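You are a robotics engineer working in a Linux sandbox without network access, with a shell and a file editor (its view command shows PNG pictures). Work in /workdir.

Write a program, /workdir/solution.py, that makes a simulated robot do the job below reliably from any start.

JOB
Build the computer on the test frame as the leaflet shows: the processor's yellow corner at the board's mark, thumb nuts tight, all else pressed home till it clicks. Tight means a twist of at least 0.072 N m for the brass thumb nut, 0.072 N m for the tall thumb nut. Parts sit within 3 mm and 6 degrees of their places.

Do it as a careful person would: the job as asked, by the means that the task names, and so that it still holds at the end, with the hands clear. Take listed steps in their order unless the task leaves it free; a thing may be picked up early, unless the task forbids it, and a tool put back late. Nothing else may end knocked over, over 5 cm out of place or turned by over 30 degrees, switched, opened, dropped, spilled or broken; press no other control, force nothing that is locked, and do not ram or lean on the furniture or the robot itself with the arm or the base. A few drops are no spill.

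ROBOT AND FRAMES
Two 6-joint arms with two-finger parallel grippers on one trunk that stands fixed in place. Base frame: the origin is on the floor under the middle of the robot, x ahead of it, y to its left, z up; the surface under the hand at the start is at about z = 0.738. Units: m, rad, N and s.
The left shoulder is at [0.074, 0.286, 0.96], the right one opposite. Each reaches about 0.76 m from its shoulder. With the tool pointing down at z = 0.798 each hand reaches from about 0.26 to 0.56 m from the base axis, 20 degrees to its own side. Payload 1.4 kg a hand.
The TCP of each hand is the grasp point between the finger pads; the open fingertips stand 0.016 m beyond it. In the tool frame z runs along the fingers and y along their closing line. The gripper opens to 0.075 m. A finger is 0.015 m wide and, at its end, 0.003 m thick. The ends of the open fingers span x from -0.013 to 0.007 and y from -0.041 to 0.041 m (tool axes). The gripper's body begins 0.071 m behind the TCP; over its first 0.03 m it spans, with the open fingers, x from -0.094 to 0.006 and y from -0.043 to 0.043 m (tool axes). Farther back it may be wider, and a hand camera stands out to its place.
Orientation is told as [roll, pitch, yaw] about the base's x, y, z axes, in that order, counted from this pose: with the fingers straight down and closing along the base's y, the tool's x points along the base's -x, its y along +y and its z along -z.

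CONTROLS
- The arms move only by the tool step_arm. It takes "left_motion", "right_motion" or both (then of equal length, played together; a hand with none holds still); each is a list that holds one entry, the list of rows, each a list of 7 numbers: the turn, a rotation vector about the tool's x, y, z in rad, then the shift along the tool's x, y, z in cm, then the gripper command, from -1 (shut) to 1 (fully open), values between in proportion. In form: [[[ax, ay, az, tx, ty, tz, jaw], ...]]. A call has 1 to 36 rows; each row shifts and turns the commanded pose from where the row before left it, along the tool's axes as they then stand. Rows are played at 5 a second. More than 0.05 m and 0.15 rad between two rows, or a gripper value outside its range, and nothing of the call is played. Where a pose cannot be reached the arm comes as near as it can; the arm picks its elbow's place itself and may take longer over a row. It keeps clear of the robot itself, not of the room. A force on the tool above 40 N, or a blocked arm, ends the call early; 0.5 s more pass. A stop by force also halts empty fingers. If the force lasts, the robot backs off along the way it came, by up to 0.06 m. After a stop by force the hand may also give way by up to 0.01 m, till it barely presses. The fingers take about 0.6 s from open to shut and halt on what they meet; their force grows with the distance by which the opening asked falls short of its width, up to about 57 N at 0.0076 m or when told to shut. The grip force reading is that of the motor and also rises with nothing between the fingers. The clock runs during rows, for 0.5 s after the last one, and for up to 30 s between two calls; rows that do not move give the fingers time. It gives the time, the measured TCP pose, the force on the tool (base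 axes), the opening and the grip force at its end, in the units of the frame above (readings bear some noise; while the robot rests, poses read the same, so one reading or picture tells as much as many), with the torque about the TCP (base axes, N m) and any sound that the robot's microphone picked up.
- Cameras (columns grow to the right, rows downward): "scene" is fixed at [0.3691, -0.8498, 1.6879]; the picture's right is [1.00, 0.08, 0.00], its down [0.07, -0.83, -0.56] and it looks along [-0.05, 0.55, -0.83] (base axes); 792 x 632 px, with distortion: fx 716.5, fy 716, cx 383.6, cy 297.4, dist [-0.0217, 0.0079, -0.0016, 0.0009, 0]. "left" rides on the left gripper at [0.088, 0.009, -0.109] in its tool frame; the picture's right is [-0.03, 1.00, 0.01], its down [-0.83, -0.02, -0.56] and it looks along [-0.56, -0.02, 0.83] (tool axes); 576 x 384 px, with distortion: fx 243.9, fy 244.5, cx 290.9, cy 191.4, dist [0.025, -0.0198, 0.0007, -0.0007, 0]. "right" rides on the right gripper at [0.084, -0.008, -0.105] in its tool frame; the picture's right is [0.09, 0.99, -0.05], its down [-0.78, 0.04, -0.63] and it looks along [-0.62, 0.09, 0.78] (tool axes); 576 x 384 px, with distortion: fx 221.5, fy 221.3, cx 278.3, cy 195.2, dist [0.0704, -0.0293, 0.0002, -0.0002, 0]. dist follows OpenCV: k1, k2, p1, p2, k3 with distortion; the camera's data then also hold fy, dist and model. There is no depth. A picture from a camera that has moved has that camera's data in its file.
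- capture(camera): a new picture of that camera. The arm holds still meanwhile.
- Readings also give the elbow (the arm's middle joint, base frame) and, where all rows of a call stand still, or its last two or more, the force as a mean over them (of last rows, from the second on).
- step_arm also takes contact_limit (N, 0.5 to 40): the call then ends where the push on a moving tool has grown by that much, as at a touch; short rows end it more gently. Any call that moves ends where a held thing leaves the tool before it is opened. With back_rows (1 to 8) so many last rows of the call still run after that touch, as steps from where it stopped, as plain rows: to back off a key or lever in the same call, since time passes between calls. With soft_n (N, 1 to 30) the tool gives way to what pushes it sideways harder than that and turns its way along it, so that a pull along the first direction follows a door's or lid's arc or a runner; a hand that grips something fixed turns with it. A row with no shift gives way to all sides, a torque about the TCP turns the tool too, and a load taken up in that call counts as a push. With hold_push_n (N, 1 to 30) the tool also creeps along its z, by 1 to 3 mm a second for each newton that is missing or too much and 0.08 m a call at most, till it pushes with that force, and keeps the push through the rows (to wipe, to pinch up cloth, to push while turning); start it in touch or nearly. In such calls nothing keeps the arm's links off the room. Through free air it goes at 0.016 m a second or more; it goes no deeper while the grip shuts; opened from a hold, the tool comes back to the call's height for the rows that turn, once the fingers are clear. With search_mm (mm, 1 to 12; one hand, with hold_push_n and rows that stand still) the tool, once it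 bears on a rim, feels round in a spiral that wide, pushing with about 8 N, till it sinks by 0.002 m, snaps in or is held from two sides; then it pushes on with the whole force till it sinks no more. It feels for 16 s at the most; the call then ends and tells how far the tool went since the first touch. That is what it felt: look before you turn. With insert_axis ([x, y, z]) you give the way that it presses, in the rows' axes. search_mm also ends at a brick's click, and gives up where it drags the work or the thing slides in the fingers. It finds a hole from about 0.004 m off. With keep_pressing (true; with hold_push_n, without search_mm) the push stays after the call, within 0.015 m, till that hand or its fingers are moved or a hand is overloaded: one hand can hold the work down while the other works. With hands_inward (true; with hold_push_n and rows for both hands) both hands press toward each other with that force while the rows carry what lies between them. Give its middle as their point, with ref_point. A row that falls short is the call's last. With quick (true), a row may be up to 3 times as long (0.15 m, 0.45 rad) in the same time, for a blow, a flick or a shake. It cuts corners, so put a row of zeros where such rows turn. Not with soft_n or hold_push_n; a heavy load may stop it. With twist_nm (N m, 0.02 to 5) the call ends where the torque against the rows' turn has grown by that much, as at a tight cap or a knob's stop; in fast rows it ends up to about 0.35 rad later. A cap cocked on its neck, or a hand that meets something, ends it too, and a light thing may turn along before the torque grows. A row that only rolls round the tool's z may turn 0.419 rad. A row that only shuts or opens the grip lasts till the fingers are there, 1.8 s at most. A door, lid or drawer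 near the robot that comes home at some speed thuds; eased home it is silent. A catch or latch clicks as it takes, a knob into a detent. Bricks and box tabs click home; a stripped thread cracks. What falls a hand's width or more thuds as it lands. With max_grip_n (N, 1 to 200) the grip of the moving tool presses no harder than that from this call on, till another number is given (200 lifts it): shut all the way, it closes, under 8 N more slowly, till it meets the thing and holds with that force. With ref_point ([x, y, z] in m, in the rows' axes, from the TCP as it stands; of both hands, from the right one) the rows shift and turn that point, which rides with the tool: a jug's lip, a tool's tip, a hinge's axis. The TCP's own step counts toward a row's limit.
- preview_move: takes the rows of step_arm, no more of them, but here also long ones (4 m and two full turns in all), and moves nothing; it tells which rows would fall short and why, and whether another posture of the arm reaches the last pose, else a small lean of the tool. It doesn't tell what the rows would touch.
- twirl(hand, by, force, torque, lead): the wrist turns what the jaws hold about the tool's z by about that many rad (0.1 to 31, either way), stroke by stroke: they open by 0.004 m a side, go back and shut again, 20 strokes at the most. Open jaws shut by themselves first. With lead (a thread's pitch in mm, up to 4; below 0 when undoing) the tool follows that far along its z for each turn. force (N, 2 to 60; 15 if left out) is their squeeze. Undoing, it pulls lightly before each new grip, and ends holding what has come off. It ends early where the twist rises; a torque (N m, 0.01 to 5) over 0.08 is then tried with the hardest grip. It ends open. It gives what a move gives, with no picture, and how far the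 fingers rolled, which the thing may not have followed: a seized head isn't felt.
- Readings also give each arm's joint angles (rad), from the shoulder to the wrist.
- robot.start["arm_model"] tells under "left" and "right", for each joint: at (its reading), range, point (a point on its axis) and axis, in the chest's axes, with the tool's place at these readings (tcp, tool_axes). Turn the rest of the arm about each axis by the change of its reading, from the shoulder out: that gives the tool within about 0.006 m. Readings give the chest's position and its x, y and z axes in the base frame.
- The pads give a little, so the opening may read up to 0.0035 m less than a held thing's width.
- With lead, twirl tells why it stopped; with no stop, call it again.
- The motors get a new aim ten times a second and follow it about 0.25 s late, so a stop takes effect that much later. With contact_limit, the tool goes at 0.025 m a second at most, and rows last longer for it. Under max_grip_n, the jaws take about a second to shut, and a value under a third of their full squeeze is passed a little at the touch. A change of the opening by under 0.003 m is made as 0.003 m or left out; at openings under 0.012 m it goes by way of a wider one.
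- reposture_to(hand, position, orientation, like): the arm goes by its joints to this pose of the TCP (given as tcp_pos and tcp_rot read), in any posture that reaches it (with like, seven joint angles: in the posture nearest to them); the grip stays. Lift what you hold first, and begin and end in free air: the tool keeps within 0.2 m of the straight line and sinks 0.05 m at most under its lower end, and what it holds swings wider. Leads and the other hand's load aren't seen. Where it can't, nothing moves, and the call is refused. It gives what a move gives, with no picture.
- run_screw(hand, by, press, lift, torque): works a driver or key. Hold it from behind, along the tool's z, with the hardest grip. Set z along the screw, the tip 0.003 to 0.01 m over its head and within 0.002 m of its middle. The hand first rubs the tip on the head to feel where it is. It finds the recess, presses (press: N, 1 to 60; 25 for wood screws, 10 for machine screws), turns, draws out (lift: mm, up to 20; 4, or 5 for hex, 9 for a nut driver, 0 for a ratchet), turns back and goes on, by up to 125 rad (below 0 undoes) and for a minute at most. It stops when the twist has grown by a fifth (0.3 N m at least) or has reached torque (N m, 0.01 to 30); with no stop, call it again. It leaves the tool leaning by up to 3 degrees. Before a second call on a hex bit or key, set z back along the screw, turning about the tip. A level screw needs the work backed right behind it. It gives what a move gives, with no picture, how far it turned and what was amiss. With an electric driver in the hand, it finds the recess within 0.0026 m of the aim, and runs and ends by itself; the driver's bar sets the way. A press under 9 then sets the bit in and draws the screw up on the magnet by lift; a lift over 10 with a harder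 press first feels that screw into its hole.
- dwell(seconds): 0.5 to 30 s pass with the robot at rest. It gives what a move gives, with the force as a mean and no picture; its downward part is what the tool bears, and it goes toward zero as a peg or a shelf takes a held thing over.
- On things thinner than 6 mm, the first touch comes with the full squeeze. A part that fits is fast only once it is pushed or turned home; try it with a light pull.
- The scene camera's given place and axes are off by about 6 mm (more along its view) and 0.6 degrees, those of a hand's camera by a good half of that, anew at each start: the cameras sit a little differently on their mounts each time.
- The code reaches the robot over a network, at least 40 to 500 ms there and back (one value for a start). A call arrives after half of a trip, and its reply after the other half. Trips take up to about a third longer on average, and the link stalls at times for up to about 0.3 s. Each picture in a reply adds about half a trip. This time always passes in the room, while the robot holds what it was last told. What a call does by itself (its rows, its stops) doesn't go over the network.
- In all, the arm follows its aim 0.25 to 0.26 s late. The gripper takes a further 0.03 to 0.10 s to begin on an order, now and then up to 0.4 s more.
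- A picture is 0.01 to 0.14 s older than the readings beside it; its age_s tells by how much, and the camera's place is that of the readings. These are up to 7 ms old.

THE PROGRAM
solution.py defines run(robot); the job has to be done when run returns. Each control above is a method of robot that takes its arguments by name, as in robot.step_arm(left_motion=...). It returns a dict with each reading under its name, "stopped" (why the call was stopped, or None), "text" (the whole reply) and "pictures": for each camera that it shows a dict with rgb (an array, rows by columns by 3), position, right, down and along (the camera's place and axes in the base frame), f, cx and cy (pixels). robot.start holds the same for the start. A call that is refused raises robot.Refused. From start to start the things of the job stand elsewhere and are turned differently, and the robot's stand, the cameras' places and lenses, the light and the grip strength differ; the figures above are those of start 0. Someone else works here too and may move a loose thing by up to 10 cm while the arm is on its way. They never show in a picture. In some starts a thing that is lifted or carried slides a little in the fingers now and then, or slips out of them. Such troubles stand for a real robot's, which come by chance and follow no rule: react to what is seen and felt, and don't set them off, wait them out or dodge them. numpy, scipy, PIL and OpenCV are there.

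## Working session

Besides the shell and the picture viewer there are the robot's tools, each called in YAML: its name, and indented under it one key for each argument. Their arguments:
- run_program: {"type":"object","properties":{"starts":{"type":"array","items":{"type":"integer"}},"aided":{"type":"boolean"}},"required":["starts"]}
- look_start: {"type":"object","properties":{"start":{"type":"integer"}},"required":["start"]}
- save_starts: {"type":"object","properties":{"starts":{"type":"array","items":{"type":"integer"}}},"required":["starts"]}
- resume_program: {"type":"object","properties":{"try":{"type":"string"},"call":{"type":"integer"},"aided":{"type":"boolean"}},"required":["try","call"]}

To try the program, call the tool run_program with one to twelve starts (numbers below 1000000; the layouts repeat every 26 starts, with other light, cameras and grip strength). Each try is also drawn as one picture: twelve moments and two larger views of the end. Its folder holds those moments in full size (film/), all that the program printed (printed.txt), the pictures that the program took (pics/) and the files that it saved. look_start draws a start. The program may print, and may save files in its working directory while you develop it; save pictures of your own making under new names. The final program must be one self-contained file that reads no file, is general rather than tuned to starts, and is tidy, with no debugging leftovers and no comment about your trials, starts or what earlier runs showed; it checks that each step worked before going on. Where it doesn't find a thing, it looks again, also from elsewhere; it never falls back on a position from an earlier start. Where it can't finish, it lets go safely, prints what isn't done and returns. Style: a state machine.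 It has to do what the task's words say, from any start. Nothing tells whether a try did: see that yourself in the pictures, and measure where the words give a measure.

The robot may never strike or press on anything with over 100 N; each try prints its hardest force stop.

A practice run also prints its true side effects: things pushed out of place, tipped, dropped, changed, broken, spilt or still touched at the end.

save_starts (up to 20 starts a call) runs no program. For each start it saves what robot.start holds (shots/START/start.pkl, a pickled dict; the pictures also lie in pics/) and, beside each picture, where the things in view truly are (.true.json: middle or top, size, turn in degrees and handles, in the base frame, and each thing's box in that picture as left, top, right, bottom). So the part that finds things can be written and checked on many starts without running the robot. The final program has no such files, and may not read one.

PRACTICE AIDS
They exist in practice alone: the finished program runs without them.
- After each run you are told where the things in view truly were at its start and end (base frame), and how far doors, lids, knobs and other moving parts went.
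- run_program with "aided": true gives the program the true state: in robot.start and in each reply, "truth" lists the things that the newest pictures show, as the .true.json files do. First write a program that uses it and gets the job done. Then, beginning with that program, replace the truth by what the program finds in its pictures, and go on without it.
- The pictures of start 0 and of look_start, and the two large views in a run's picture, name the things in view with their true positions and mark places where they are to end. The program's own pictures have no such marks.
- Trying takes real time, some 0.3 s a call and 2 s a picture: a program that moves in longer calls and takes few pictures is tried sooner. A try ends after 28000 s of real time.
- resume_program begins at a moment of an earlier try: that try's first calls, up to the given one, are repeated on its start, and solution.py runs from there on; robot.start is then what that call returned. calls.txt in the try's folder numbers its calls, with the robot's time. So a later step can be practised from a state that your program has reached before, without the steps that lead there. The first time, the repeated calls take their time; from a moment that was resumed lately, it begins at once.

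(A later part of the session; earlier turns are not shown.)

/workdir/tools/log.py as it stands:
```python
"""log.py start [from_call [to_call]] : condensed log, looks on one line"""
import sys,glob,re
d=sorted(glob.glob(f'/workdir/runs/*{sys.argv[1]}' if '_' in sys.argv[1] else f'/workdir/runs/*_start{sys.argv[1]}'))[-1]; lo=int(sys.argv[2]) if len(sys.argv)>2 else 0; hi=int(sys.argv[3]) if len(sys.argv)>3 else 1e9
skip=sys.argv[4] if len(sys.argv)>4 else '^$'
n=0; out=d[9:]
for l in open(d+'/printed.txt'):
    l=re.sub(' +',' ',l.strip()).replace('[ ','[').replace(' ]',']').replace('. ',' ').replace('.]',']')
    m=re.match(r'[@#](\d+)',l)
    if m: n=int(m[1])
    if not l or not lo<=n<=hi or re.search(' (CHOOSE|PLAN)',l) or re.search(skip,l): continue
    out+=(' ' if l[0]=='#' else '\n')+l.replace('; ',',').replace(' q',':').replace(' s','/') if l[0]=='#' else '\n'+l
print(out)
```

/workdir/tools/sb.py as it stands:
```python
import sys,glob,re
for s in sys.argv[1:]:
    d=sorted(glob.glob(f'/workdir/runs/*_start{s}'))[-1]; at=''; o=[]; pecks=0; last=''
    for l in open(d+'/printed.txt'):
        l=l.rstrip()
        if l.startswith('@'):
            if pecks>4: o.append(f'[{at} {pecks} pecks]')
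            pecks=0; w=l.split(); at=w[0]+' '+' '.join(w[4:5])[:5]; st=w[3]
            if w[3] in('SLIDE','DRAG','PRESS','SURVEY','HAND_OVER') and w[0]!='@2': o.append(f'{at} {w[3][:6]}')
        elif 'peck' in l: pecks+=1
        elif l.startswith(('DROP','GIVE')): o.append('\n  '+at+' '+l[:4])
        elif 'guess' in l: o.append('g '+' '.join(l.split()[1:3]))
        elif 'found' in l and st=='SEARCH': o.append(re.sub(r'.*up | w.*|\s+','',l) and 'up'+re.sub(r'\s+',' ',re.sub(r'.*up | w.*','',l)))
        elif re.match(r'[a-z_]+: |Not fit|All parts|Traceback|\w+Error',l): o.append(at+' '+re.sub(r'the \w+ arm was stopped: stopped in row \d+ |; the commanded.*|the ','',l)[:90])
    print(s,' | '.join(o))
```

run_program:
  starts: [547,549,551,552,554,556,557,561,562,563,567,569]
  aided: true

```text
start 547: the program ran to its end; ended at 3148 s after 1965 calls; force stops 0; side effects: none; picture: runs/076_start547/film.png
truly, at the start (base frame, m): test frame middle [0.504, 0.085, 0.763], turned -33.0 degrees; mainboard middle [0.606, 0.316, 0.76], turned -6.0 degrees; processor middle [0.381, -0.108, 0.758], turned -103.0 degrees; heat sink middle [0.46, -0.146, 0.762], turned -130.0 degrees; brass thumb nut middle [0.425, 0.3, 0.751], turned -93.0 degrees; brass thumb nut middle [0.479, -0.238, 0.751], turned -34.0 degrees; brass thumb nut middle [0.383, 0.327, 0.751], turned -49.0 degrees; brass thumb nut middle [0.459, 0.424, 0.751], turned -127.0 degrees; storage module middle [0.338, -0.245, 0.752], turned 56.0 degrees; tall thumb nut middle [0.345, -0.189, 0.751], turned -116.0 degrees; tall thumb nut middle [0.466, 0.331, 0.751], turned 175.0 degrees; cooling fan middle [0.416, -0.382, 0.752], turned -30.0 degrees; fan guard middle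 [0.614, -0.305, 0.75], turned -39.0 degrees; memory module middle [0.626, -0.129, 0.764], turned 71.0 degrees; memory module middle [0.655, -0.139, 0.764], turned 71.0 degrees; network card middle [0.726, -0.248, 0.75], turned -7.0 degrees
truly, at the end (base frame, m): test frame middle [0.504, 0.086, 0.763], turned -33.0 degrees; mainboard middle [0.503, 0.086, 0.784], turned -33.0 degrees; heat sink middle [0.505, 0.098, 0.794], turned -33.0 degrees; brass thumb nut middle [0.402, 0.065, 0.78], turned -59.0 degrees; brass thumb nut middle [0.525, -0.015, 0.78], turned -25.0 degrees; brass thumb nut middle [0.472, 0.17, 0.78], turned -147.0 degrees; brass thumb nut middle [0.605, 0.107, 0.78], turned -143.0 degrees; storage module middle [0.565, 0.064, 0.778], turned 146.0 degrees; tall thumb nut middle [0.541, 0.075, 0.801], turned -22.0 degrees; tall thumb nut middle [0.47, 0.121, 0.801], turned 87.0 degrees; cooling fan middle [0.505, 0.098, 0.813], turned 147.0 degrees; fan guard middle [0.505, 0.098, 0.82], turned 57.0 degrees; memory module middle [0.485, 0.058, 0.788], turned -33.0 degrees; memory module middle [0.472, 0.039, 0.788], turned -33.0 degrees; network card middle [0.448, 0.126, 0.794], turned -33.0 degrees; yellow boot stick middle [0.463, 0.025, 0.795], turned 147.0 degrees

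start 549: the program ran to its end; ended at 3179 s after 1891 calls; force stops 0; side effects: none; picture: runs/076_start549/film.png
truly, at the start (base frame, m): test frame middle [0.502, 0.043, 0.754], turned 158.0 degrees; mainboard middle [0.642, 0.385, 0.752], turned -113.0 degrees; processor middle [0.353, -0.167, 0.749], turned 110.0 degrees; heat sink middle [0.764, -0.36, 0.754], turned -78.0 degrees; brass thumb nut middle [0.358, 0.151, 0.743], turned 48.0 degrees; brass thumb nut middle [0.32, 0.167, 0.743], turned 1.0 degrees; brass thumb nut middle [0.459, 0.271, 0.743], turned 85.0 degrees; brass thumb nut middle [0.45, 0.342, 0.743], turned 13.0 degrees; storage module middle [0.435, -0.187, 0.744], turned 176.0 degrees; tall thumb nut middle [0.554, -0.312, 0.743], turned -165.0 degrees; tall thumb nut middle [0.366, -0.342, 0.743], turned 61.0 degrees; cooling fan middle [0.511, -0.391, 0.744], turned 4.0 degrees; fan guard middle [0.41, -0.462, 0.742], turned 41.0 degrees; memory module middle [0.568, -0.198, 0.756], turned 82.0 degrees; memory module middle [0.6, -0.203, 0.756], turned 82.0 degrees; network card middle [0.358, -0.259, 0.742], turned 119.0 degrees
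truly, at the end (base frame, m): test frame middle [0.501, 0.046, 0.754], turned 157.0 degrees; mainboard middle [0.501, 0.047, 0.776], turned 157.0 degrees; heat sink middle [0.5, 0.034, 0.787], turned -23.0 degrees; brass thumb nut middle [0.461, 0.143, 0.773], turned -33.0 degrees; brass thumb nut middle [0.404, 0.007, 0.773], turned 97.0 degrees; brass thumb nut middle [0.548, -0.031, 0.773], turned 175.0 degrees; brass thumb nut middle [0.597, 0.086, 0.773], turned -10.0 degrees; storage module middle [0.435, 0.058, 0.77], turned 157.0 degrees; tall thumb nut middle [0.461, 0.051, 0.793], turned -68.0 degrees; tall thumb nut middle [0.54, 0.018, 0.793], turned 82.0 degrees; cooling fan middle [0.5, 0.034, 0.805], turned 67.0 degrees; fan guard middle [0.5, 0.034, 0.812], turned 67.0 degrees; memory module middle [0.514, 0.078, 0.78], turned 158.0 degrees; memory module middle [0.522, 0.099, 0.78], turned 157.0 degrees; network card middle [0.563, 0.018, 0.786], turned 157.0 degrees; yellow boot stick middle [0.529, 0.115, 0.787], turned 157.0 degrees

start 551: the program ran to its end; ended at 631 s after 308 calls; force stops 0; side effects: none; picture: runs/076_start551/film.png
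truly, at the start (base frame, m): test frame middle [0.476, -0.232, 0.749], turned -119.0 degrees; mainboard middle [0.616, -0.018, 0.747], turned -137.0 degrees; processor middle [0.231, -0.306, 0.745], turned -134.0 degrees; heat sink middle [0.332, -0.639, 0.749], turned 153.0 degrees; brass thumb nut middle [0.19, -0.366, 0.738], turned 71.0 degrees; brass thumb nut middle [0.448, 0.066, 0.738], turned 2.0 degrees; brass thumb nut middle [0.452, 0.132, 0.738], turned -129.0 degrees; brass thumb nut middle [0.619, 0.129, 0.738], turned 99.0 degrees; storage module middle [0.105, -0.472, 0.739], turned 75.0 degrees; tall thumb nut middle [0.274, -0.477, 0.738], turned 110.0 degrees; tall thumb nut middle [0.394, 0.037, 0.738], turned -141.0 degrees; cooling fan middle [0.324, -0.155, 0.739], turned 18.0 degrees; fan guard middle [0.296, -0.411, 0.737], turned 156.0 degrees; memory module middle [0.397, -0.446, 0.751], turned 65.0 degrees; memory module middle [0.425, -0.459, 0.751], turned 65.0 degrees; network card middle [0.523, -0.517, 0.736], turned -57.0 degrees
truly, at the end (base frame, m): test frame middle [0.476, -0.232, 0.749], turned -119.0 degrees; mainboard middle [0.476, -0.232, 0.771], turned -119.0 degrees; processor middle [0.231, -0.306, 0.745], turned -134.0 degrees; heat sink middle [0.332, -0.639, 0.749], turned 153.0 degrees; brass thumb nut middle [0.105, -0.401, 0.737], turned -3.0 degrees; brass thumb nut middle [0.448, 0.066, 0.738], turned 2.0 degrees; brass thumb nut middle [0.452, 0.132, 0.738], turned -129.0 degrees; brass thumb nut middle [0.619, 0.129, 0.738], turned 99.0 degrees; storage module middle [0.105, -0.472, 0.739], turned 75.0 degrees; tall thumb nut middle [0.274, -0.477, 0.738], turned 110.0 degrees; tall thumb nut middle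 [0.394, 0.037, 0.738], turned -141.0 degrees; cooling fan middle [0.324, -0.155, 0.739], turned 18.0 degrees; fan guard middle [0.296, -0.411, 0.737], turned 156.0 degrees; memory module middle [0.397, -0.446, 0.751], turned 65.0 degrees; memory module middle [0.425, -0.46, 0.751], turned 65.0 degrees; network card middle [0.523, -0.517, 0.736], turned -57.0 degrees

start 552: the program ran to its end; ended at 3120 s after 1665 calls; force stops 0; side effects: none; picture: runs/076_start552/film.png
truly, at the start (base frame, m): test frame middle [0.456, 0.007, 0.766], turned 38.0 degrees; mainboard middle [0.498, 0.291, 0.764], turned -114.0 degrees; processor middle [0.409, -0.463, 0.761], turned -84.0 degrees; heat sink middle [0.68, -0.316, 0.766], turned -75.0 degrees; brass thumb nut middle [0.338, 0.143, 0.755], turned -166.0 degrees; brass thumb nut middle [0.375, 0.195, 0.755], turned -108.0 degrees; brass thumb nut middle [0.367, 0.291, 0.755], turned 96.0 degrees; brass thumb nut middle [0.215, -0.322, 0.755], turned 112.0 degrees; storage module middle [0.282, -0.407, 0.756], turned 78.0 degrees; tall thumb nut middle [0.252, -0.331, 0.755], turned 63.0 degrees; tall thumb nut middle [0.532, 0.425, 0.755], turned -149.0 degrees; cooling fan middle [0.37, -0.136, 0.756], turned -22.0 degrees; fan guard middle [0.281, -0.183, 0.754], turned -59.0 degrees; memory module middle [0.531, -0.258, 0.768], turned -108.0 degrees; memory module middle [0.561, -0.268, 0.768], turned 72.0 degrees; network card middle [0.418, -0.3, 0.753], turned 33.0 degrees
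truly, at the end (base frame, m): test frame middle [0.454, 0.007, 0.766], turned 38.0 degrees; mainboard middle [0.454, 0.008, 0.788], turned 38.0 degrees; heat sink middle [0.444, 0.013, 0.798], turned -142.0 degrees; brass thumb nut middle [0.364, 0.004, 0.784], turned 151.0 degrees; brass thumb nut middle [0.442, -0.096, 0.784], turned 175.0 degrees; brass thumb nut middle [0.467, 0.11, 0.784], turned 124.0 degrees; brass thumb nut middle [0.557, -0.006, 0.784], turned -143.0 degrees; storage module middle [0.496, 0.059, 0.782], turned -142.0 degrees; tall thumb nut middle [0.41, -0.012, 0.804], turned 58.0 degrees; tall thumb nut middle [0.477, 0.04, 0.804], turned -12.0 degrees; cooling fan middle [0.444, 0.013, 0.817], turned -52.0 degrees; fan guard middle [0.444, 0.013, 0.824], turned -142.0 degrees; memory module middle [0.475, -0.019, 0.791], turned 38.0 degrees; memory module middle [0.489, -0.037, 0.791], turned 38.0 degrees; network card middle [0.399, -0.032, 0.797], turned 38.0 degrees; yellow boot stick middle [0.499, -0.05, 0.798], turned 37.0 degrees

start 554: the program ran to its end; ended at 3907 s after 1861 calls; force stops 0; side effects: none; picture: runs/076_start554/film.png
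truly, at the start (base frame, m): test frame middle [0.537, 0.026, 0.748], turned -96.0 degrees; mainboard middle [0.562, 0.392, 0.745], turned -95.0 degrees; processor middle [0.403, -0.145, 0.743], turned 91.0 degrees; heat sink middle [0.523, -0.147, 0.747], turned -90.0 degrees; brass thumb nut middle [0.532, 0.173, 0.736], turned 34.0 degrees; brass thumb nut middle [0.58, 0.24, 0.736], turned 146.0 degrees; brass thumb nut middle [0.491, 0.238, 0.736], turned 30.0 degrees; brass thumb nut middle [0.389, 0.286, 0.736], turned -24.0 degrees; storage module middle [0.458, -0.234, 0.737], turned -16.0 degrees; tall thumb nut middle [0.561, -0.297, 0.736], turned 52.0 degrees; tall thumb nut middle [0.382, -0.29, 0.736], turned -55.0 degrees; cooling fan middle [0.646, -0.337, 0.737], turned 119.0 degrees; fan guard middle [0.564, -0.422, 0.735], turned 47.0 degrees; memory module middle [0.624, -0.181, 0.75], turned -93.0 degrees; memory module middle [0.656, -0.183, 0.75], turned -93.0 degrees; network card middle [0.438, -0.374, 0.735], turned 48.0 degrees
truly, at the end (base frame, m): test frame middle [0.513, 0.046, 0.748], turned -115.0 degrees; mainboard middle [0.512, 0.047, 0.771], turned -115.0 degrees; heat sink middle [0.524, 0.047, 0.781], turned -115.0 degrees; brass thumb nut middle [0.476, 0.147, 0.766], turned 150.0 degrees; brass thumb nut middle [0.594, 0.092, 0.766], turned 74.0 degrees; brass thumb nut middle [0.412, 0.009, 0.766], turned 120.0 degrees; brass thumb nut middle [0.549, -0.055, 0.766], turned 126.0 degrees; storage module middle [0.499, -0.02, 0.764], turned -115.0 degrees; tall thumb nut middle [0.543, 0.086, 0.787], turned 120.0 degrees; tall thumb nut middle [0.507, 0.007, 0.787], turned -168.0 degrees; cooling fan middle [0.524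, 0.047, 0.8], turned 155.0 degrees; fan guard middle [0.524, 0.047, 0.807], turned 65.0 degrees; memory module middle [0.481, 0.061, 0.774], turned -115.0 degrees; memory module middle [0.46, 0.071, 0.774], turned -115.0 degrees; network card middle [0.544, 0.11, 0.78], turned -114.0 degrees; yellow boot stick middle [0.444, 0.079, 0.781], turned 65.0 degrees

start 556: the program ran to its end; ended at 2868 s after 1952 calls; force stops 0; side effects: none; picture: runs/076_start556/film.png
truly, at the start (base frame, m): test frame middle [0.472, 0.342, 0.762], turned 45.0 degrees; mainboard middle [0.506, 0.641, 0.76], turned -138.0 degrees; processor middle [0.414, 0.04, 0.758], turned 82.0 degrees; heat sink middle [0.509, 0.095, 0.762], turned -73.0 degrees; brass thumb nut middle [0.314, 0.278, 0.751], turned 69.0 degrees; brass thumb nut middle [0.425, -0.05, 0.751], turned -158.0 degrees; brass thumb nut middle [0.308, 0.511, 0.751], turned -122.0 degrees; brass thumb nut middle [0.218, 0.567, 0.751], turned 43.0 degrees; storage module middle [0.477, -0.145, 0.752], turned -82.0 degrees; tall thumb nut middle [0.341, 0.541, 0.751], turned -166.0 degrees; tall thumb nut middle [0.531, -0.05, 0.751], turned -64.0 degrees; cooling fan middle [0.583, -0.157, 0.752], turned 0.0 degrees; fan guard middle [0.648, -0.031, 0.75], turned 47.0 degrees; memory module middle [0.617, 0.141, 0.764], turned 104.0 degrees; memory module middle [0.647, 0.148, 0.764], turned 104.0 degrees; network card middle [0.381, 0.131, 0.75], turned 166.0 degrees
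truly, at the end (base frame, m): test frame middle [0.47, 0.342, 0.762], turned 45.0 degrees; mainboard middle [0.47, 0.343, 0.785], turned 45.0 degrees; heat sink middle [0.458, 0.347, 0.795], turned 44.0 degrees; brass thumb nut middle [0.38, 0.328, 0.781], turned -19.0 degrees; brass thumb nut middle [0.47, 0.238, 0.781], turned -36.0 degrees; brass thumb nut middle [0.471, 0.447, 0.781], turned -95.0 degrees; brass thumb nut middle [0.575, 0.342, 0.781], turned -11.0 degrees; storage module middle [0.505, 0.399, 0.778], turned 45.0 degrees; tall thumb nut middle [0.428, 0.318, 0.801], turned -160.0 degrees; tall thumb nut middle [0.489, 0.378, 0.801], turned -116.0 degrees; cooling fan middle [0.458, 0.347, 0.813], turned 134.0 degrees; fan guard middle [0.458, 0.347, 0.821], turned 134.0 degrees; memory module middle [0.494, 0.318, 0.788], turned 45.0 degrees; memory module middle [0.51, 0.302, 0.788], turned 45.0 degrees; network card middle [0.419, 0.296, 0.794], turned 45.0 degrees; yellow boot stick middle [0.522, 0.29, 0.795], turned -135.0 degrees

start 557: the program ran to its end; ended at 3017 s after 1823 calls; force stops 0; side effects: none; picture: runs/076_start557/film.png
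truly, at the start (base frame, m): test frame middle [0.457, -0.063, 0.75], turned 164.0 degrees; mainboard middle [0.605, 0.188, 0.748], turned 175.0 degrees; processor middle [0.289, -0.25, 0.745], turned -82.0 degrees; heat sink middle [0.497, -0.576, 0.75], turned -90.0 degrees; brass thumb nut middle [0.336, 0.039, 0.739], turned -65.0 degrees; brass thumb nut middle [0.294, -0.407, 0.739], turned -142.0 degrees; brass thumb nut middle [0.451, 0.093, 0.739], turned -125.0 degrees; brass thumb nut middle [0.256, -0.318, 0.739], turned -102.0 degrees; storage module middle [0.424, -0.456, 0.74], turned 35.0 degrees; tall thumb nut middle [0.459, 0.268, 0.738], turned 145.0 degrees; tall thumb nut middle [0.363, 0.13, 0.738], turned -146.0 degrees; cooling fan middle [0.373, -0.363, 0.74], turned -53.0 degrees; fan guard middle [0.301, -0.509, 0.737], turned 171.0 degrees; memory module middle [0.518, -0.35, 0.752], turned 102.0 degrees; memory module middle [0.55, -0.344, 0.752], turned 102.0 degrees; network card middle [0.399, -0.219, 0.737], turned -142.0 degrees
truly, at the end (base frame, m): test frame middle [0.457, -0.062, 0.75], turned 164.0 degrees; mainboard middle [0.457, -0.062, 0.773], turned 164.0 degrees; heat sink middle [0.458, -0.075, 0.784], turned -16.0 degrees; brass thumb nut middle [0.363, -0.115, 0.769], turned -57.0 degrees; brass thumb nut middle [0.552, -0.01, 0.769], turned -96.0 degrees; brass thumb nut middle [0.405, 0.032, 0.769], turned 155.0 degrees; brass thumb nut middle [0.515, -0.136, 0.769], turned 75.0 degrees; storage module middle [0.389, -0.059, 0.767], turned 164.0 degrees; tall thumb nut middle [0.501, -0.087, 0.79], turned 38.0 degrees; tall thumb nut middle [0.416, -0.062, 0.79], turned 142.0 degrees; cooling fan middle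 [0.458, -0.075, 0.803], turned -15.0 degrees; fan guard middle [0.458, -0.075, 0.81], turned -105.0 degrees; memory module middle [0.467, -0.028, 0.776], turned 164.0 degrees; memory module middle [0.473, -0.006, 0.776], turned 164.0 degrees; network card middle [0.525, -0.084, 0.783], turned 164.0 degrees; yellow boot stick middle [0.478, 0.011, 0.784], turned 164.0 degrees

start 561: the program ran to its end; ended at 3420 s after 1937 calls; force stops 0; side effects: none; picture: runs/076_start561/film.png
truly, at the start (base frame, m): test frame middle [0.447, 0.011, 0.759], turned 157.0 degrees; mainboard middle [0.577, 0.265, 0.756], turned -27.0 degrees; processor middle [0.476, -0.305, 0.753], turned 129.0 degrees; heat sink middle [0.455, -0.214, 0.758], turned -99.0 degrees; brass thumb nut middle [0.328, -0.411, 0.747], turned 129.0 degrees; brass thumb nut middle [0.423, 0.176, 0.75], turned -47.0 degrees; brass thumb nut middle [0.429, 0.317, 0.747], turned -98.0 degrees; brass thumb nut middle [0.342, 0.214, 0.747], turned 131.0 degrees; storage module middle [0.363, -0.169, 0.748], turned 116.0 degrees; tall thumb nut middle [0.339, -0.301, 0.747], turned -61.0 degrees; tall thumb nut middle [0.436, 0.469, 0.747], turned 61.0 degrees; cooling fan middle [0.555, -0.428, 0.748], turned 99.0 degrees; fan guard middle [0.484, -0.477, 0.745], turned 121.0 degrees; memory module middle [0.636, -0.142, 0.761], turned 78.0 degrees; memory module middle [0.669, -0.149, 0.761], turned 78.0 degrees; network card middle [0.557, -0.319, 0.745], turned -122.0 degrees
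truly, at the end (base frame, m): test frame middle [0.447, 0.011, 0.759], turned 157.0 degrees; mainboard middle [0.447, 0.012, 0.782], turned 157.0 degrees; heat sink middle [0.446, -0.002, 0.792], turned -23.0 degrees; brass thumb nut middle [0.496, -0.07, 0.777], turned 177.0 degrees; brass thumb nut middle [0.406, 0.113, 0.777], turned -81.0 degrees; brass thumb nut middle [0.548, 0.052, 0.777], turned 30.0 degrees; brass thumb nut middle [0.346, -0.029, 0.777], turned 78.0 degrees; storage module middle [0.379, 0.024, 0.775], turned 157.0 degrees; tall thumb nut middle [0.406, 0.016, 0.799], turned -27.0 degrees; tall thumb nut middle [0.488, -0.019, 0.799], turned -36.0 degrees; cooling fan middle [0.446, -0.002, 0.812], turned 67.0 degrees; fan guard middle [0.446, -0.002, 0.819], turned 157.0 degrees; memory module middle [0.461, 0.044, 0.785], turned 157.0 degrees; memory module middle [0.47, 0.066, 0.785], turned 157.0 degrees; network card middle [0.512, -0.019, 0.791], turned 157.0 degrees; yellow boot stick middle [0.477, 0.083, 0.792], turned -23.0 degrees

start 562: the program ran to its end; ended at 2883 s after 1684 calls; force stops 1, the hardest at 40 N; side effects: none; picture: runs/076_start562/film.png
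truly, at the start (base frame, m): test frame middle [0.505, 0.079, 0.755], turned -109.0 degrees; mainboard middle [0.599, 0.394, 0.753], turned 113.0 degrees; processor middle [0.506, -0.54, 0.752], turned 94.0 degrees; heat sink middle [0.449, -0.127, 0.755], turned -17.0 degrees; brass thumb nut middle [0.346, 0.13, 0.744], turned -39.0 degrees; brass thumb nut middle [0.315, 0.177, 0.744], turned -137.0 degrees; brass thumb nut middle [0.46, 0.387, 0.744], turned 88.0 degrees; brass thumb nut middle [0.315, -0.179, 0.744], turned -25.0 degrees; storage module middle [0.352, -0.315, 0.745], turned -158.0 degrees; tall thumb nut middle [0.417, -0.202, 0.744], turned 18.0 degrees; tall thumb nut middle [0.39, 0.385, 0.744], turned 148.0 degrees; cooling fan middle [0.604, -0.356, 0.745], turned 79.0 degrees; fan guard middle [0.483, -0.373, 0.743], turned -40.0 degrees; memory module middle [0.59, -0.206, 0.757], turned 113.0 degrees; memory module middle [0.619, -0.194, 0.757], turned 113.0 degrees; network card middle [0.321, -0.1, 0.743], turned 91.0 degrees
truly, at the end (base frame, m): test frame middle [0.503, 0.082, 0.755], turned -111.0 degrees; mainboard middle [0.503, 0.081, 0.777], turned -111.0 degrees; heat sink middle [0.514, 0.083, 0.787], turned 69.0 degrees; brass thumb nut middle [0.461, 0.175, 0.773], turned 180.0 degrees; brass thumb nut middle [0.409, 0.039, 0.773], turned -23.0 degrees; brass thumb nut middle [0.577, 0.131, 0.773], turned -149.0 degrees; brass thumb nut middle [0.545, -0.012, 0.773], turned -6.0 degrees; storage module middle [0.494, 0.017, 0.771], turned -111.0 degrees; tall thumb nut middle [0.5, 0.043, 0.793], turned -68.0 degrees; tall thumb nut middle [0.53, 0.121, 0.793], turned 81.0 degrees; cooling fan middle [0.514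, 0.083, 0.805], turned 159.0 degrees; fan guard middle [0.514, 0.083, 0.812], turned 69.0 degrees; memory module middle [0.472, 0.093, 0.78], turned -111.0 degrees; memory module middle [0.451, 0.101, 0.78], turned -111.0 degrees; network card middle [0.529, 0.144, 0.786], turned -111.0 degrees; yellow boot stick middle [0.435, 0.107, 0.787], turned -111.0 degrees

start 563: the program ran to its end; ended at 2914 s after 1694 calls; force stops 0; side effects: none; picture: runs/076_start563/film.png
truly, at the start (base frame, m): test frame middle [0.523, 0.054, 0.763], turned -2.0 degrees; mainboard middle [0.571, 0.297, 0.761], turned 81.0 degrees; processor middle [0.316, -0.068, 0.759], turned 72.0 degrees; heat sink middle [0.593, -0.337, 0.763], turned -79.0 degrees; brass thumb nut middle [0.447, 0.284, 0.752], turned -62.0 degrees; brass thumb nut middle [0.472, 0.387, 0.752], turned -34.0 degrees; brass thumb nut middle [0.414, 0.428, 0.752], turned -36.0 degrees; brass thumb nut middle [0.589, 0.459, 0.752], turned 100.0 degrees; storage module middle [0.198, -0.355, 0.753], turned -114.0 degrees; tall thumb nut middle [0.278, -0.146, 0.752], turned -68.0 degrees; tall thumb nut middle [0.357, -0.253, 0.752], turned -67.0 degrees; cooling fan middle [0.335, -0.33, 0.753], turned 32.0 degrees; fan guard middle [0.39, -0.122, 0.75], turned -84.0 degrees; memory module middle [0.491, -0.184, 0.765], turned -109.0 degrees; memory module middle [0.522, -0.195, 0.765], turned 71.0 degrees; network card middle [0.312, 0.042, 0.75], turned 88.0 degrees
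truly, at the end (base frame, m): test frame middle [0.497, 0.057, 0.763], turned -18.0 degrees; mainboard middle [0.497, 0.057, 0.785], turned -18.0 degrees; heat sink middle [0.495, 0.069, 0.796], turned -18.0 degrees; brass thumb nut middle [0.442, 0.131, 0.781], turned -117.0 degrees; brass thumb nut middle [0.403, 0.009, 0.781], turned -141.0 degrees; brass thumb nut middle [0.544, -0.037, 0.781], turned -118.0 degrees; brass thumb nut middle [0.59, 0.105, 0.781], turned 106.0 degrees; storage module middle [0.563, 0.051, 0.779], turned -18.0 degrees; tall thumb nut middle [0.455, 0.082, 0.802], turned 146.0 degrees; tall thumb nut middle [0.537, 0.056, 0.802], turned -64.0 degrees; cooling fan middle [0.495, 0.069, 0.814], turned 162.0 degrees; fan guard middle [0.495, 0.069, 0.822], turned -18.0 degrees; memory module middle [0.486, 0.024, 0.789], turned -18.0 degrees; memory module middle [0.479, 0.002, 0.789], turned -18.0 degrees; network card middle [0.431, 0.081, 0.795], turned -18.0 degrees; yellow boot stick middle [0.474, -0.014, 0.796], turned 162.0 degrees

start 567: the program ran to its end; ended at 2888 s after 1651 calls; force stops 0; side effects: none; picture: runs/076_start567/film.png
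truly, at the start (base frame, m): test frame middle [0.463, 0.136, 0.76], turned -87.0 degrees; mainboard middle [0.499, 0.439, 0.757], turned -94.0 degrees; processor middle [0.345, -0.047, 0.756], turned -74.0 degrees; heat sink middle [0.442, -0.047, 0.76], turned -86.0 degrees; brass thumb nut middle [0.327, 0.267, 0.748], turned 97.0 degrees; brass thumb nut middle [0.323, 0.367, 0.748], turned 2.0 degrees; brass thumb nut middle [0.313, 0.299, 0.748], turned -133.0 degrees; brass thumb nut middle [0.312, -0.163, 0.748], turned -156.0 degrees; storage module middle [0.429, -0.398, 0.749], turned -54.0 degrees; tall thumb nut middle [0.271, 0.497, 0.748], turned 174.0 degrees; tall thumb nut middle [0.435, -0.205, 0.748], turned 91.0 degrees; cooling fan middle [0.687, -0.216, 0.749], turned 81.0 degrees; fan guard middle [0.352, -0.313, 0.747], turned -81.0 degrees; memory module middle [0.566, -0.118, 0.762], turned -84.0 degrees; memory module middle [0.598, -0.115, 0.762], turned 96.0 degrees; network card middle [0.262, 0.243, 0.747], turned -79.0 degrees
truly, at the end (base frame, m): test frame middle [0.461, 0.136, 0.76], turned -87.0 degrees; mainboard middle [0.462, 0.136, 0.783], turned -87.0 degrees; heat sink middle [0.472, 0.142, 0.793], turned -87.0 degrees; brass thumb nut middle [0.381, 0.208, 0.779], turned 9.0 degrees; brass thumb nut middle [0.541, 0.064, 0.779], turned 31.0 degrees; brass thumb nut middle [0.512, 0.215, 0.779], turned -37.0 degrees; brass thumb nut middle [0.389, 0.056, 0.779], turned 67.0 degrees; storage module middle [0.481, 0.071, 0.776], turned -87.0 degrees; tall thumb nut middle [0.471, 0.186, 0.8], turned -87.0 degrees; tall thumb nut middle [0.475, 0.098, 0.8], turned -3.0 degrees; cooling fan middle [0.472, 0.142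, 0.813], turned 93.0 degrees; fan guard middle [0.472, 0.142, 0.82], turned -177.0 degrees; memory module middle [0.426, 0.134, 0.786], turned -87.0 degrees; memory module middle [0.403, 0.133, 0.786], turned -87.0 degrees; network card middle [0.46, 0.207, 0.792], turned -86.0 degrees; yellow boot stick middle [0.385, 0.132, 0.794], turned -86.0 degrees

start 569: the program ran to its end; ended at 3002 s after 1774 calls; force stops 0; side effects: none; picture: runs/076_start569/film.png
truly, at the start (base frame, m): test frame middle [0.469, 0.077, 0.752], turned -2.0 degrees; mainboard middle [0.554, 0.351, 0.75], turned 7.0 degrees; processor middle [0.398, -0.119, 0.748], turned 99.0 degrees; heat sink middle [0.715, -0.247, 0.752], turned 69.0 degrees; brass thumb nut middle [0.338, 0.227, 0.74], turned 171.0 degrees; brass thumb nut middle [0.403, 0.423, 0.74], turned -65.0 degrees; brass thumb nut middle [0.342, -0.202, 0.74], turned 95.0 degrees; brass thumb nut middle [0.513, 0.463, 0.74], turned -157.0 degrees; storage module middle [0.41, -0.397, 0.741], turned 39.0 degrees; tall thumb nut middle [0.404, -0.252, 0.74], turned 62.0 degrees; tall thumb nut middle [0.363, 0.347, 0.74], turned -6.0 degrees; cooling fan middle [0.31, -0.298, 0.741], turned -76.0 degrees; fan guard middle [0.429, -0.326, 0.739], turned 144.0 degrees; memory module middle [0.553, -0.212, 0.754], turned 79.0 degrees; memory module middle [0.605, -0.218, 0.754], turned -113.0 degrees; network card middle [0.496, -0.064, 0.739], turned -23.0 degrees
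truly, at the end (base frame, m): test frame middle [0.468, 0.077, 0.752], turned -2.0 degrees; mainboard middle [0.468, 0.077, 0.776], turned -2.0 degrees; heat sink middle [0.462, 0.089, 0.786], turned 178.0 degrees; brass thumb nut middle [0.392, 0.135, 0.771], turned -6.0 degrees; brass thumb nut middle [0.548, 0.153, 0.771], turned -52.0 degrees; brass thumb nut middle [0.388, 0.001, 0.771], turned 97.0 degrees; brass thumb nut middle [0.544, -0.003, 0.771], turned 90.0 degrees; storage module middle [0.536, 0.092, 0.769], turned -1.0 degrees; tall thumb nut middle [0.508, 0.088, 0.793], turned 68.0 degrees; tall thumb nut middle [0.418, 0.091, 0.793], turned -66.0 degrees; cooling fan middle [0.462, 0.089, 0.806], turned -2.0 degrees; fan guard middle [0.462, 0.089, 0.814], turned 88.0 degrees; memory module middle [0.467, 0.041, 0.779], turned -1.0 degrees; memory module middle [0.466, 0.017, 0.779], turned -2.0 degrees; network card middle [0.395, 0.082, 0.786], turned -2.0 degrees; yellow boot stick middle [0.466, 0.0, 0.786], turned 178.0 degrees
```

```bash
cd /workdir && python tools/sb.py 547 549 551 552 554 556 557 561 562 563 567 569 | cut -c1-220
```

```text
547 @489 brass tighten: (right hand): held thing left tool | @988 proce PRESS | @1076 heat plan: heat sink is not where it was thought to be | g 0.70 0.69 | up[-0. -0. 1.] | @1554 fan take: fan guard lies otherwise than 
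549 [@138 brass 8 pecks] | [@325 brass 6 pecks] | [@704 brass 8 pecks] | @751 brass tighten: (left hand): held thing left tool | [@935 proce 5 pecks] | @961 proce PRESS | @1523 fan PRESS | @1557 memor HAND_O | @1604 memo
551 g -0.12 [ | g -0.24 [ | @118 brass SURVEY | @182 brass SURVEY | @244 brass SURVEY
552 [@131 brass 5 pecks] | @607 brass tighten: (right hand): held thing left tool | @638 brass tighten: (right hand): held thing left tool | @844 proce PRESS | @1370 fan PRESS | [@1439 memor 8 pecks] | @1479 memor PRESS 
554 @465 brass tighten: (left hand): held thing left tool | @647 mainb SLIDE | @729 brass check: brass thumb nut does not sit on its seat | g 0.92 0.91 | up[1. 0. 0.] | @950 proce take: (right hand): held thing left tool
556 [@114 brass 28 pecks] | [@516 brass 6 pecks] | [@678 brass 6 pecks] | @863 proce PRESS | [@998 tall 8 pecks] | [@1369 fan 5 pecks] | @1397 fan PRESS | @1465 memor HAND_O | @1490 memor HAND_O | @1539 slott SLIDE | @15
557 @72 mainb take: (left hand): held thing left tool | g 1.34 1.34 | up[-0. 0. 1.] | @353 brass check: brass thumb nut does not sit on its seat | g 1.03 1.02 | up[ 1. -0. 0.] | [@409 brass 7 pecks] | [@608 brass 6 pecks
561 [@312 brass 22 pecks] | [@535 brass 8 pecks] | @939 proce PRESS | @992 heat take: heat sink is not where it was | g 0.77 0.75 | up[ 0. -0. 1.] | [@1240 tall 10 pecks] | @1527 fan PRESS | @1563 boot set_down: boot sti
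562 [@296 brass 5 pecks] | [@633 brass 8 pecks] | @860 proce PRESS | @901 stora insert: (right hand): held thing left tool | g 0.63 0.61 | up[0. 0. 1.] | @953 heat take: (right hand): held thing left tool | g 0.93 0.93 |
563 @409 brass tighten: jaws missed brass thumb nut | @438 brass tighten: (left hand): held thing left tool | @623 mainb SLIDE | @858 proce PRESS | @1356 fan PRESS | @1420 memor HAND_O | [@1442 memor 9 pecks] | @1503 mem
567 [@163 brass 15 pecks] | @495 brass insert: (left hand): held thing left tool | g 1.12 1.09 | up[ 1. -0. 0.] | [@851 proce 10 pecks] | @898 proce PRESS | @1294 fan set_down: (right hand): held thing left tool | g 1.09
569 [@275 brass 6 pecks] | @644 brass tighten: (right hand): held thing left tool | @831 proce PRESS | @1375 fan PRESS | [@1442 memor 21 pecks] | @1557 memor PRESS | @1607 memor HAND_O | @1728 netwo HAND_O | @1770 netwo 
```

```bash
cd /workdir && python tools/log.py 551 0 308 | cut -c1-200 | head -150
```

```text
runs/076_start551
@2 t0 real4 SURVEY
scale 0.940 missing []
@71 t159 real515 TAKE mainboard 6.1 R40[30,74,21]= #73 r test -,mainb:68/10 #75 r mainb:66/10 #77 r mainb:65/8 #81 r mainb:68/2 #83 r mainb:62/0
held [0.5 0.6 2] cinf
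@83 t201 real543 INSERT mainboard #85 r test:75/19,mainb:62/1 #87 r test:73/4,mainb:63/2 #91 r test:69/5,mainb:62/3
peck 0.0 0.0 [-0.2 -8.5 -1.8 0.8 -0.6 1.4]
@94 t216 real563 CHECK mainboard #95 r test:73/4,mainb:62/0
sits [3.2 -0.1 -5.6 1 -0.5 1]
@95 t216 real564 FIND brass thumb nut
@104 t239 real583 SEARCH brass thumb nut
guess -0.12 [188.3 -365.3]
guess -0.24 [188.3 -365.3]
@118 t280 real614 SURVEY brass thumb nut
scale 0.941 missing ['brass thumb nut']
@182 t395 real711 SEARCH brass thumb nut
@182 t395 real711 SURVEY brass thumb nut
scale 0.941 missing ['brass thumb nut']
@244 t509 real811 SEARCH brass thumb nut
@244 t509 real811 SURVEY brass thumb nut
scale 0.941 missing ['brass thumb nut']
@308 t630 real911 SEARCH brass thumb nut
END @308 t630 real911 MB436
```

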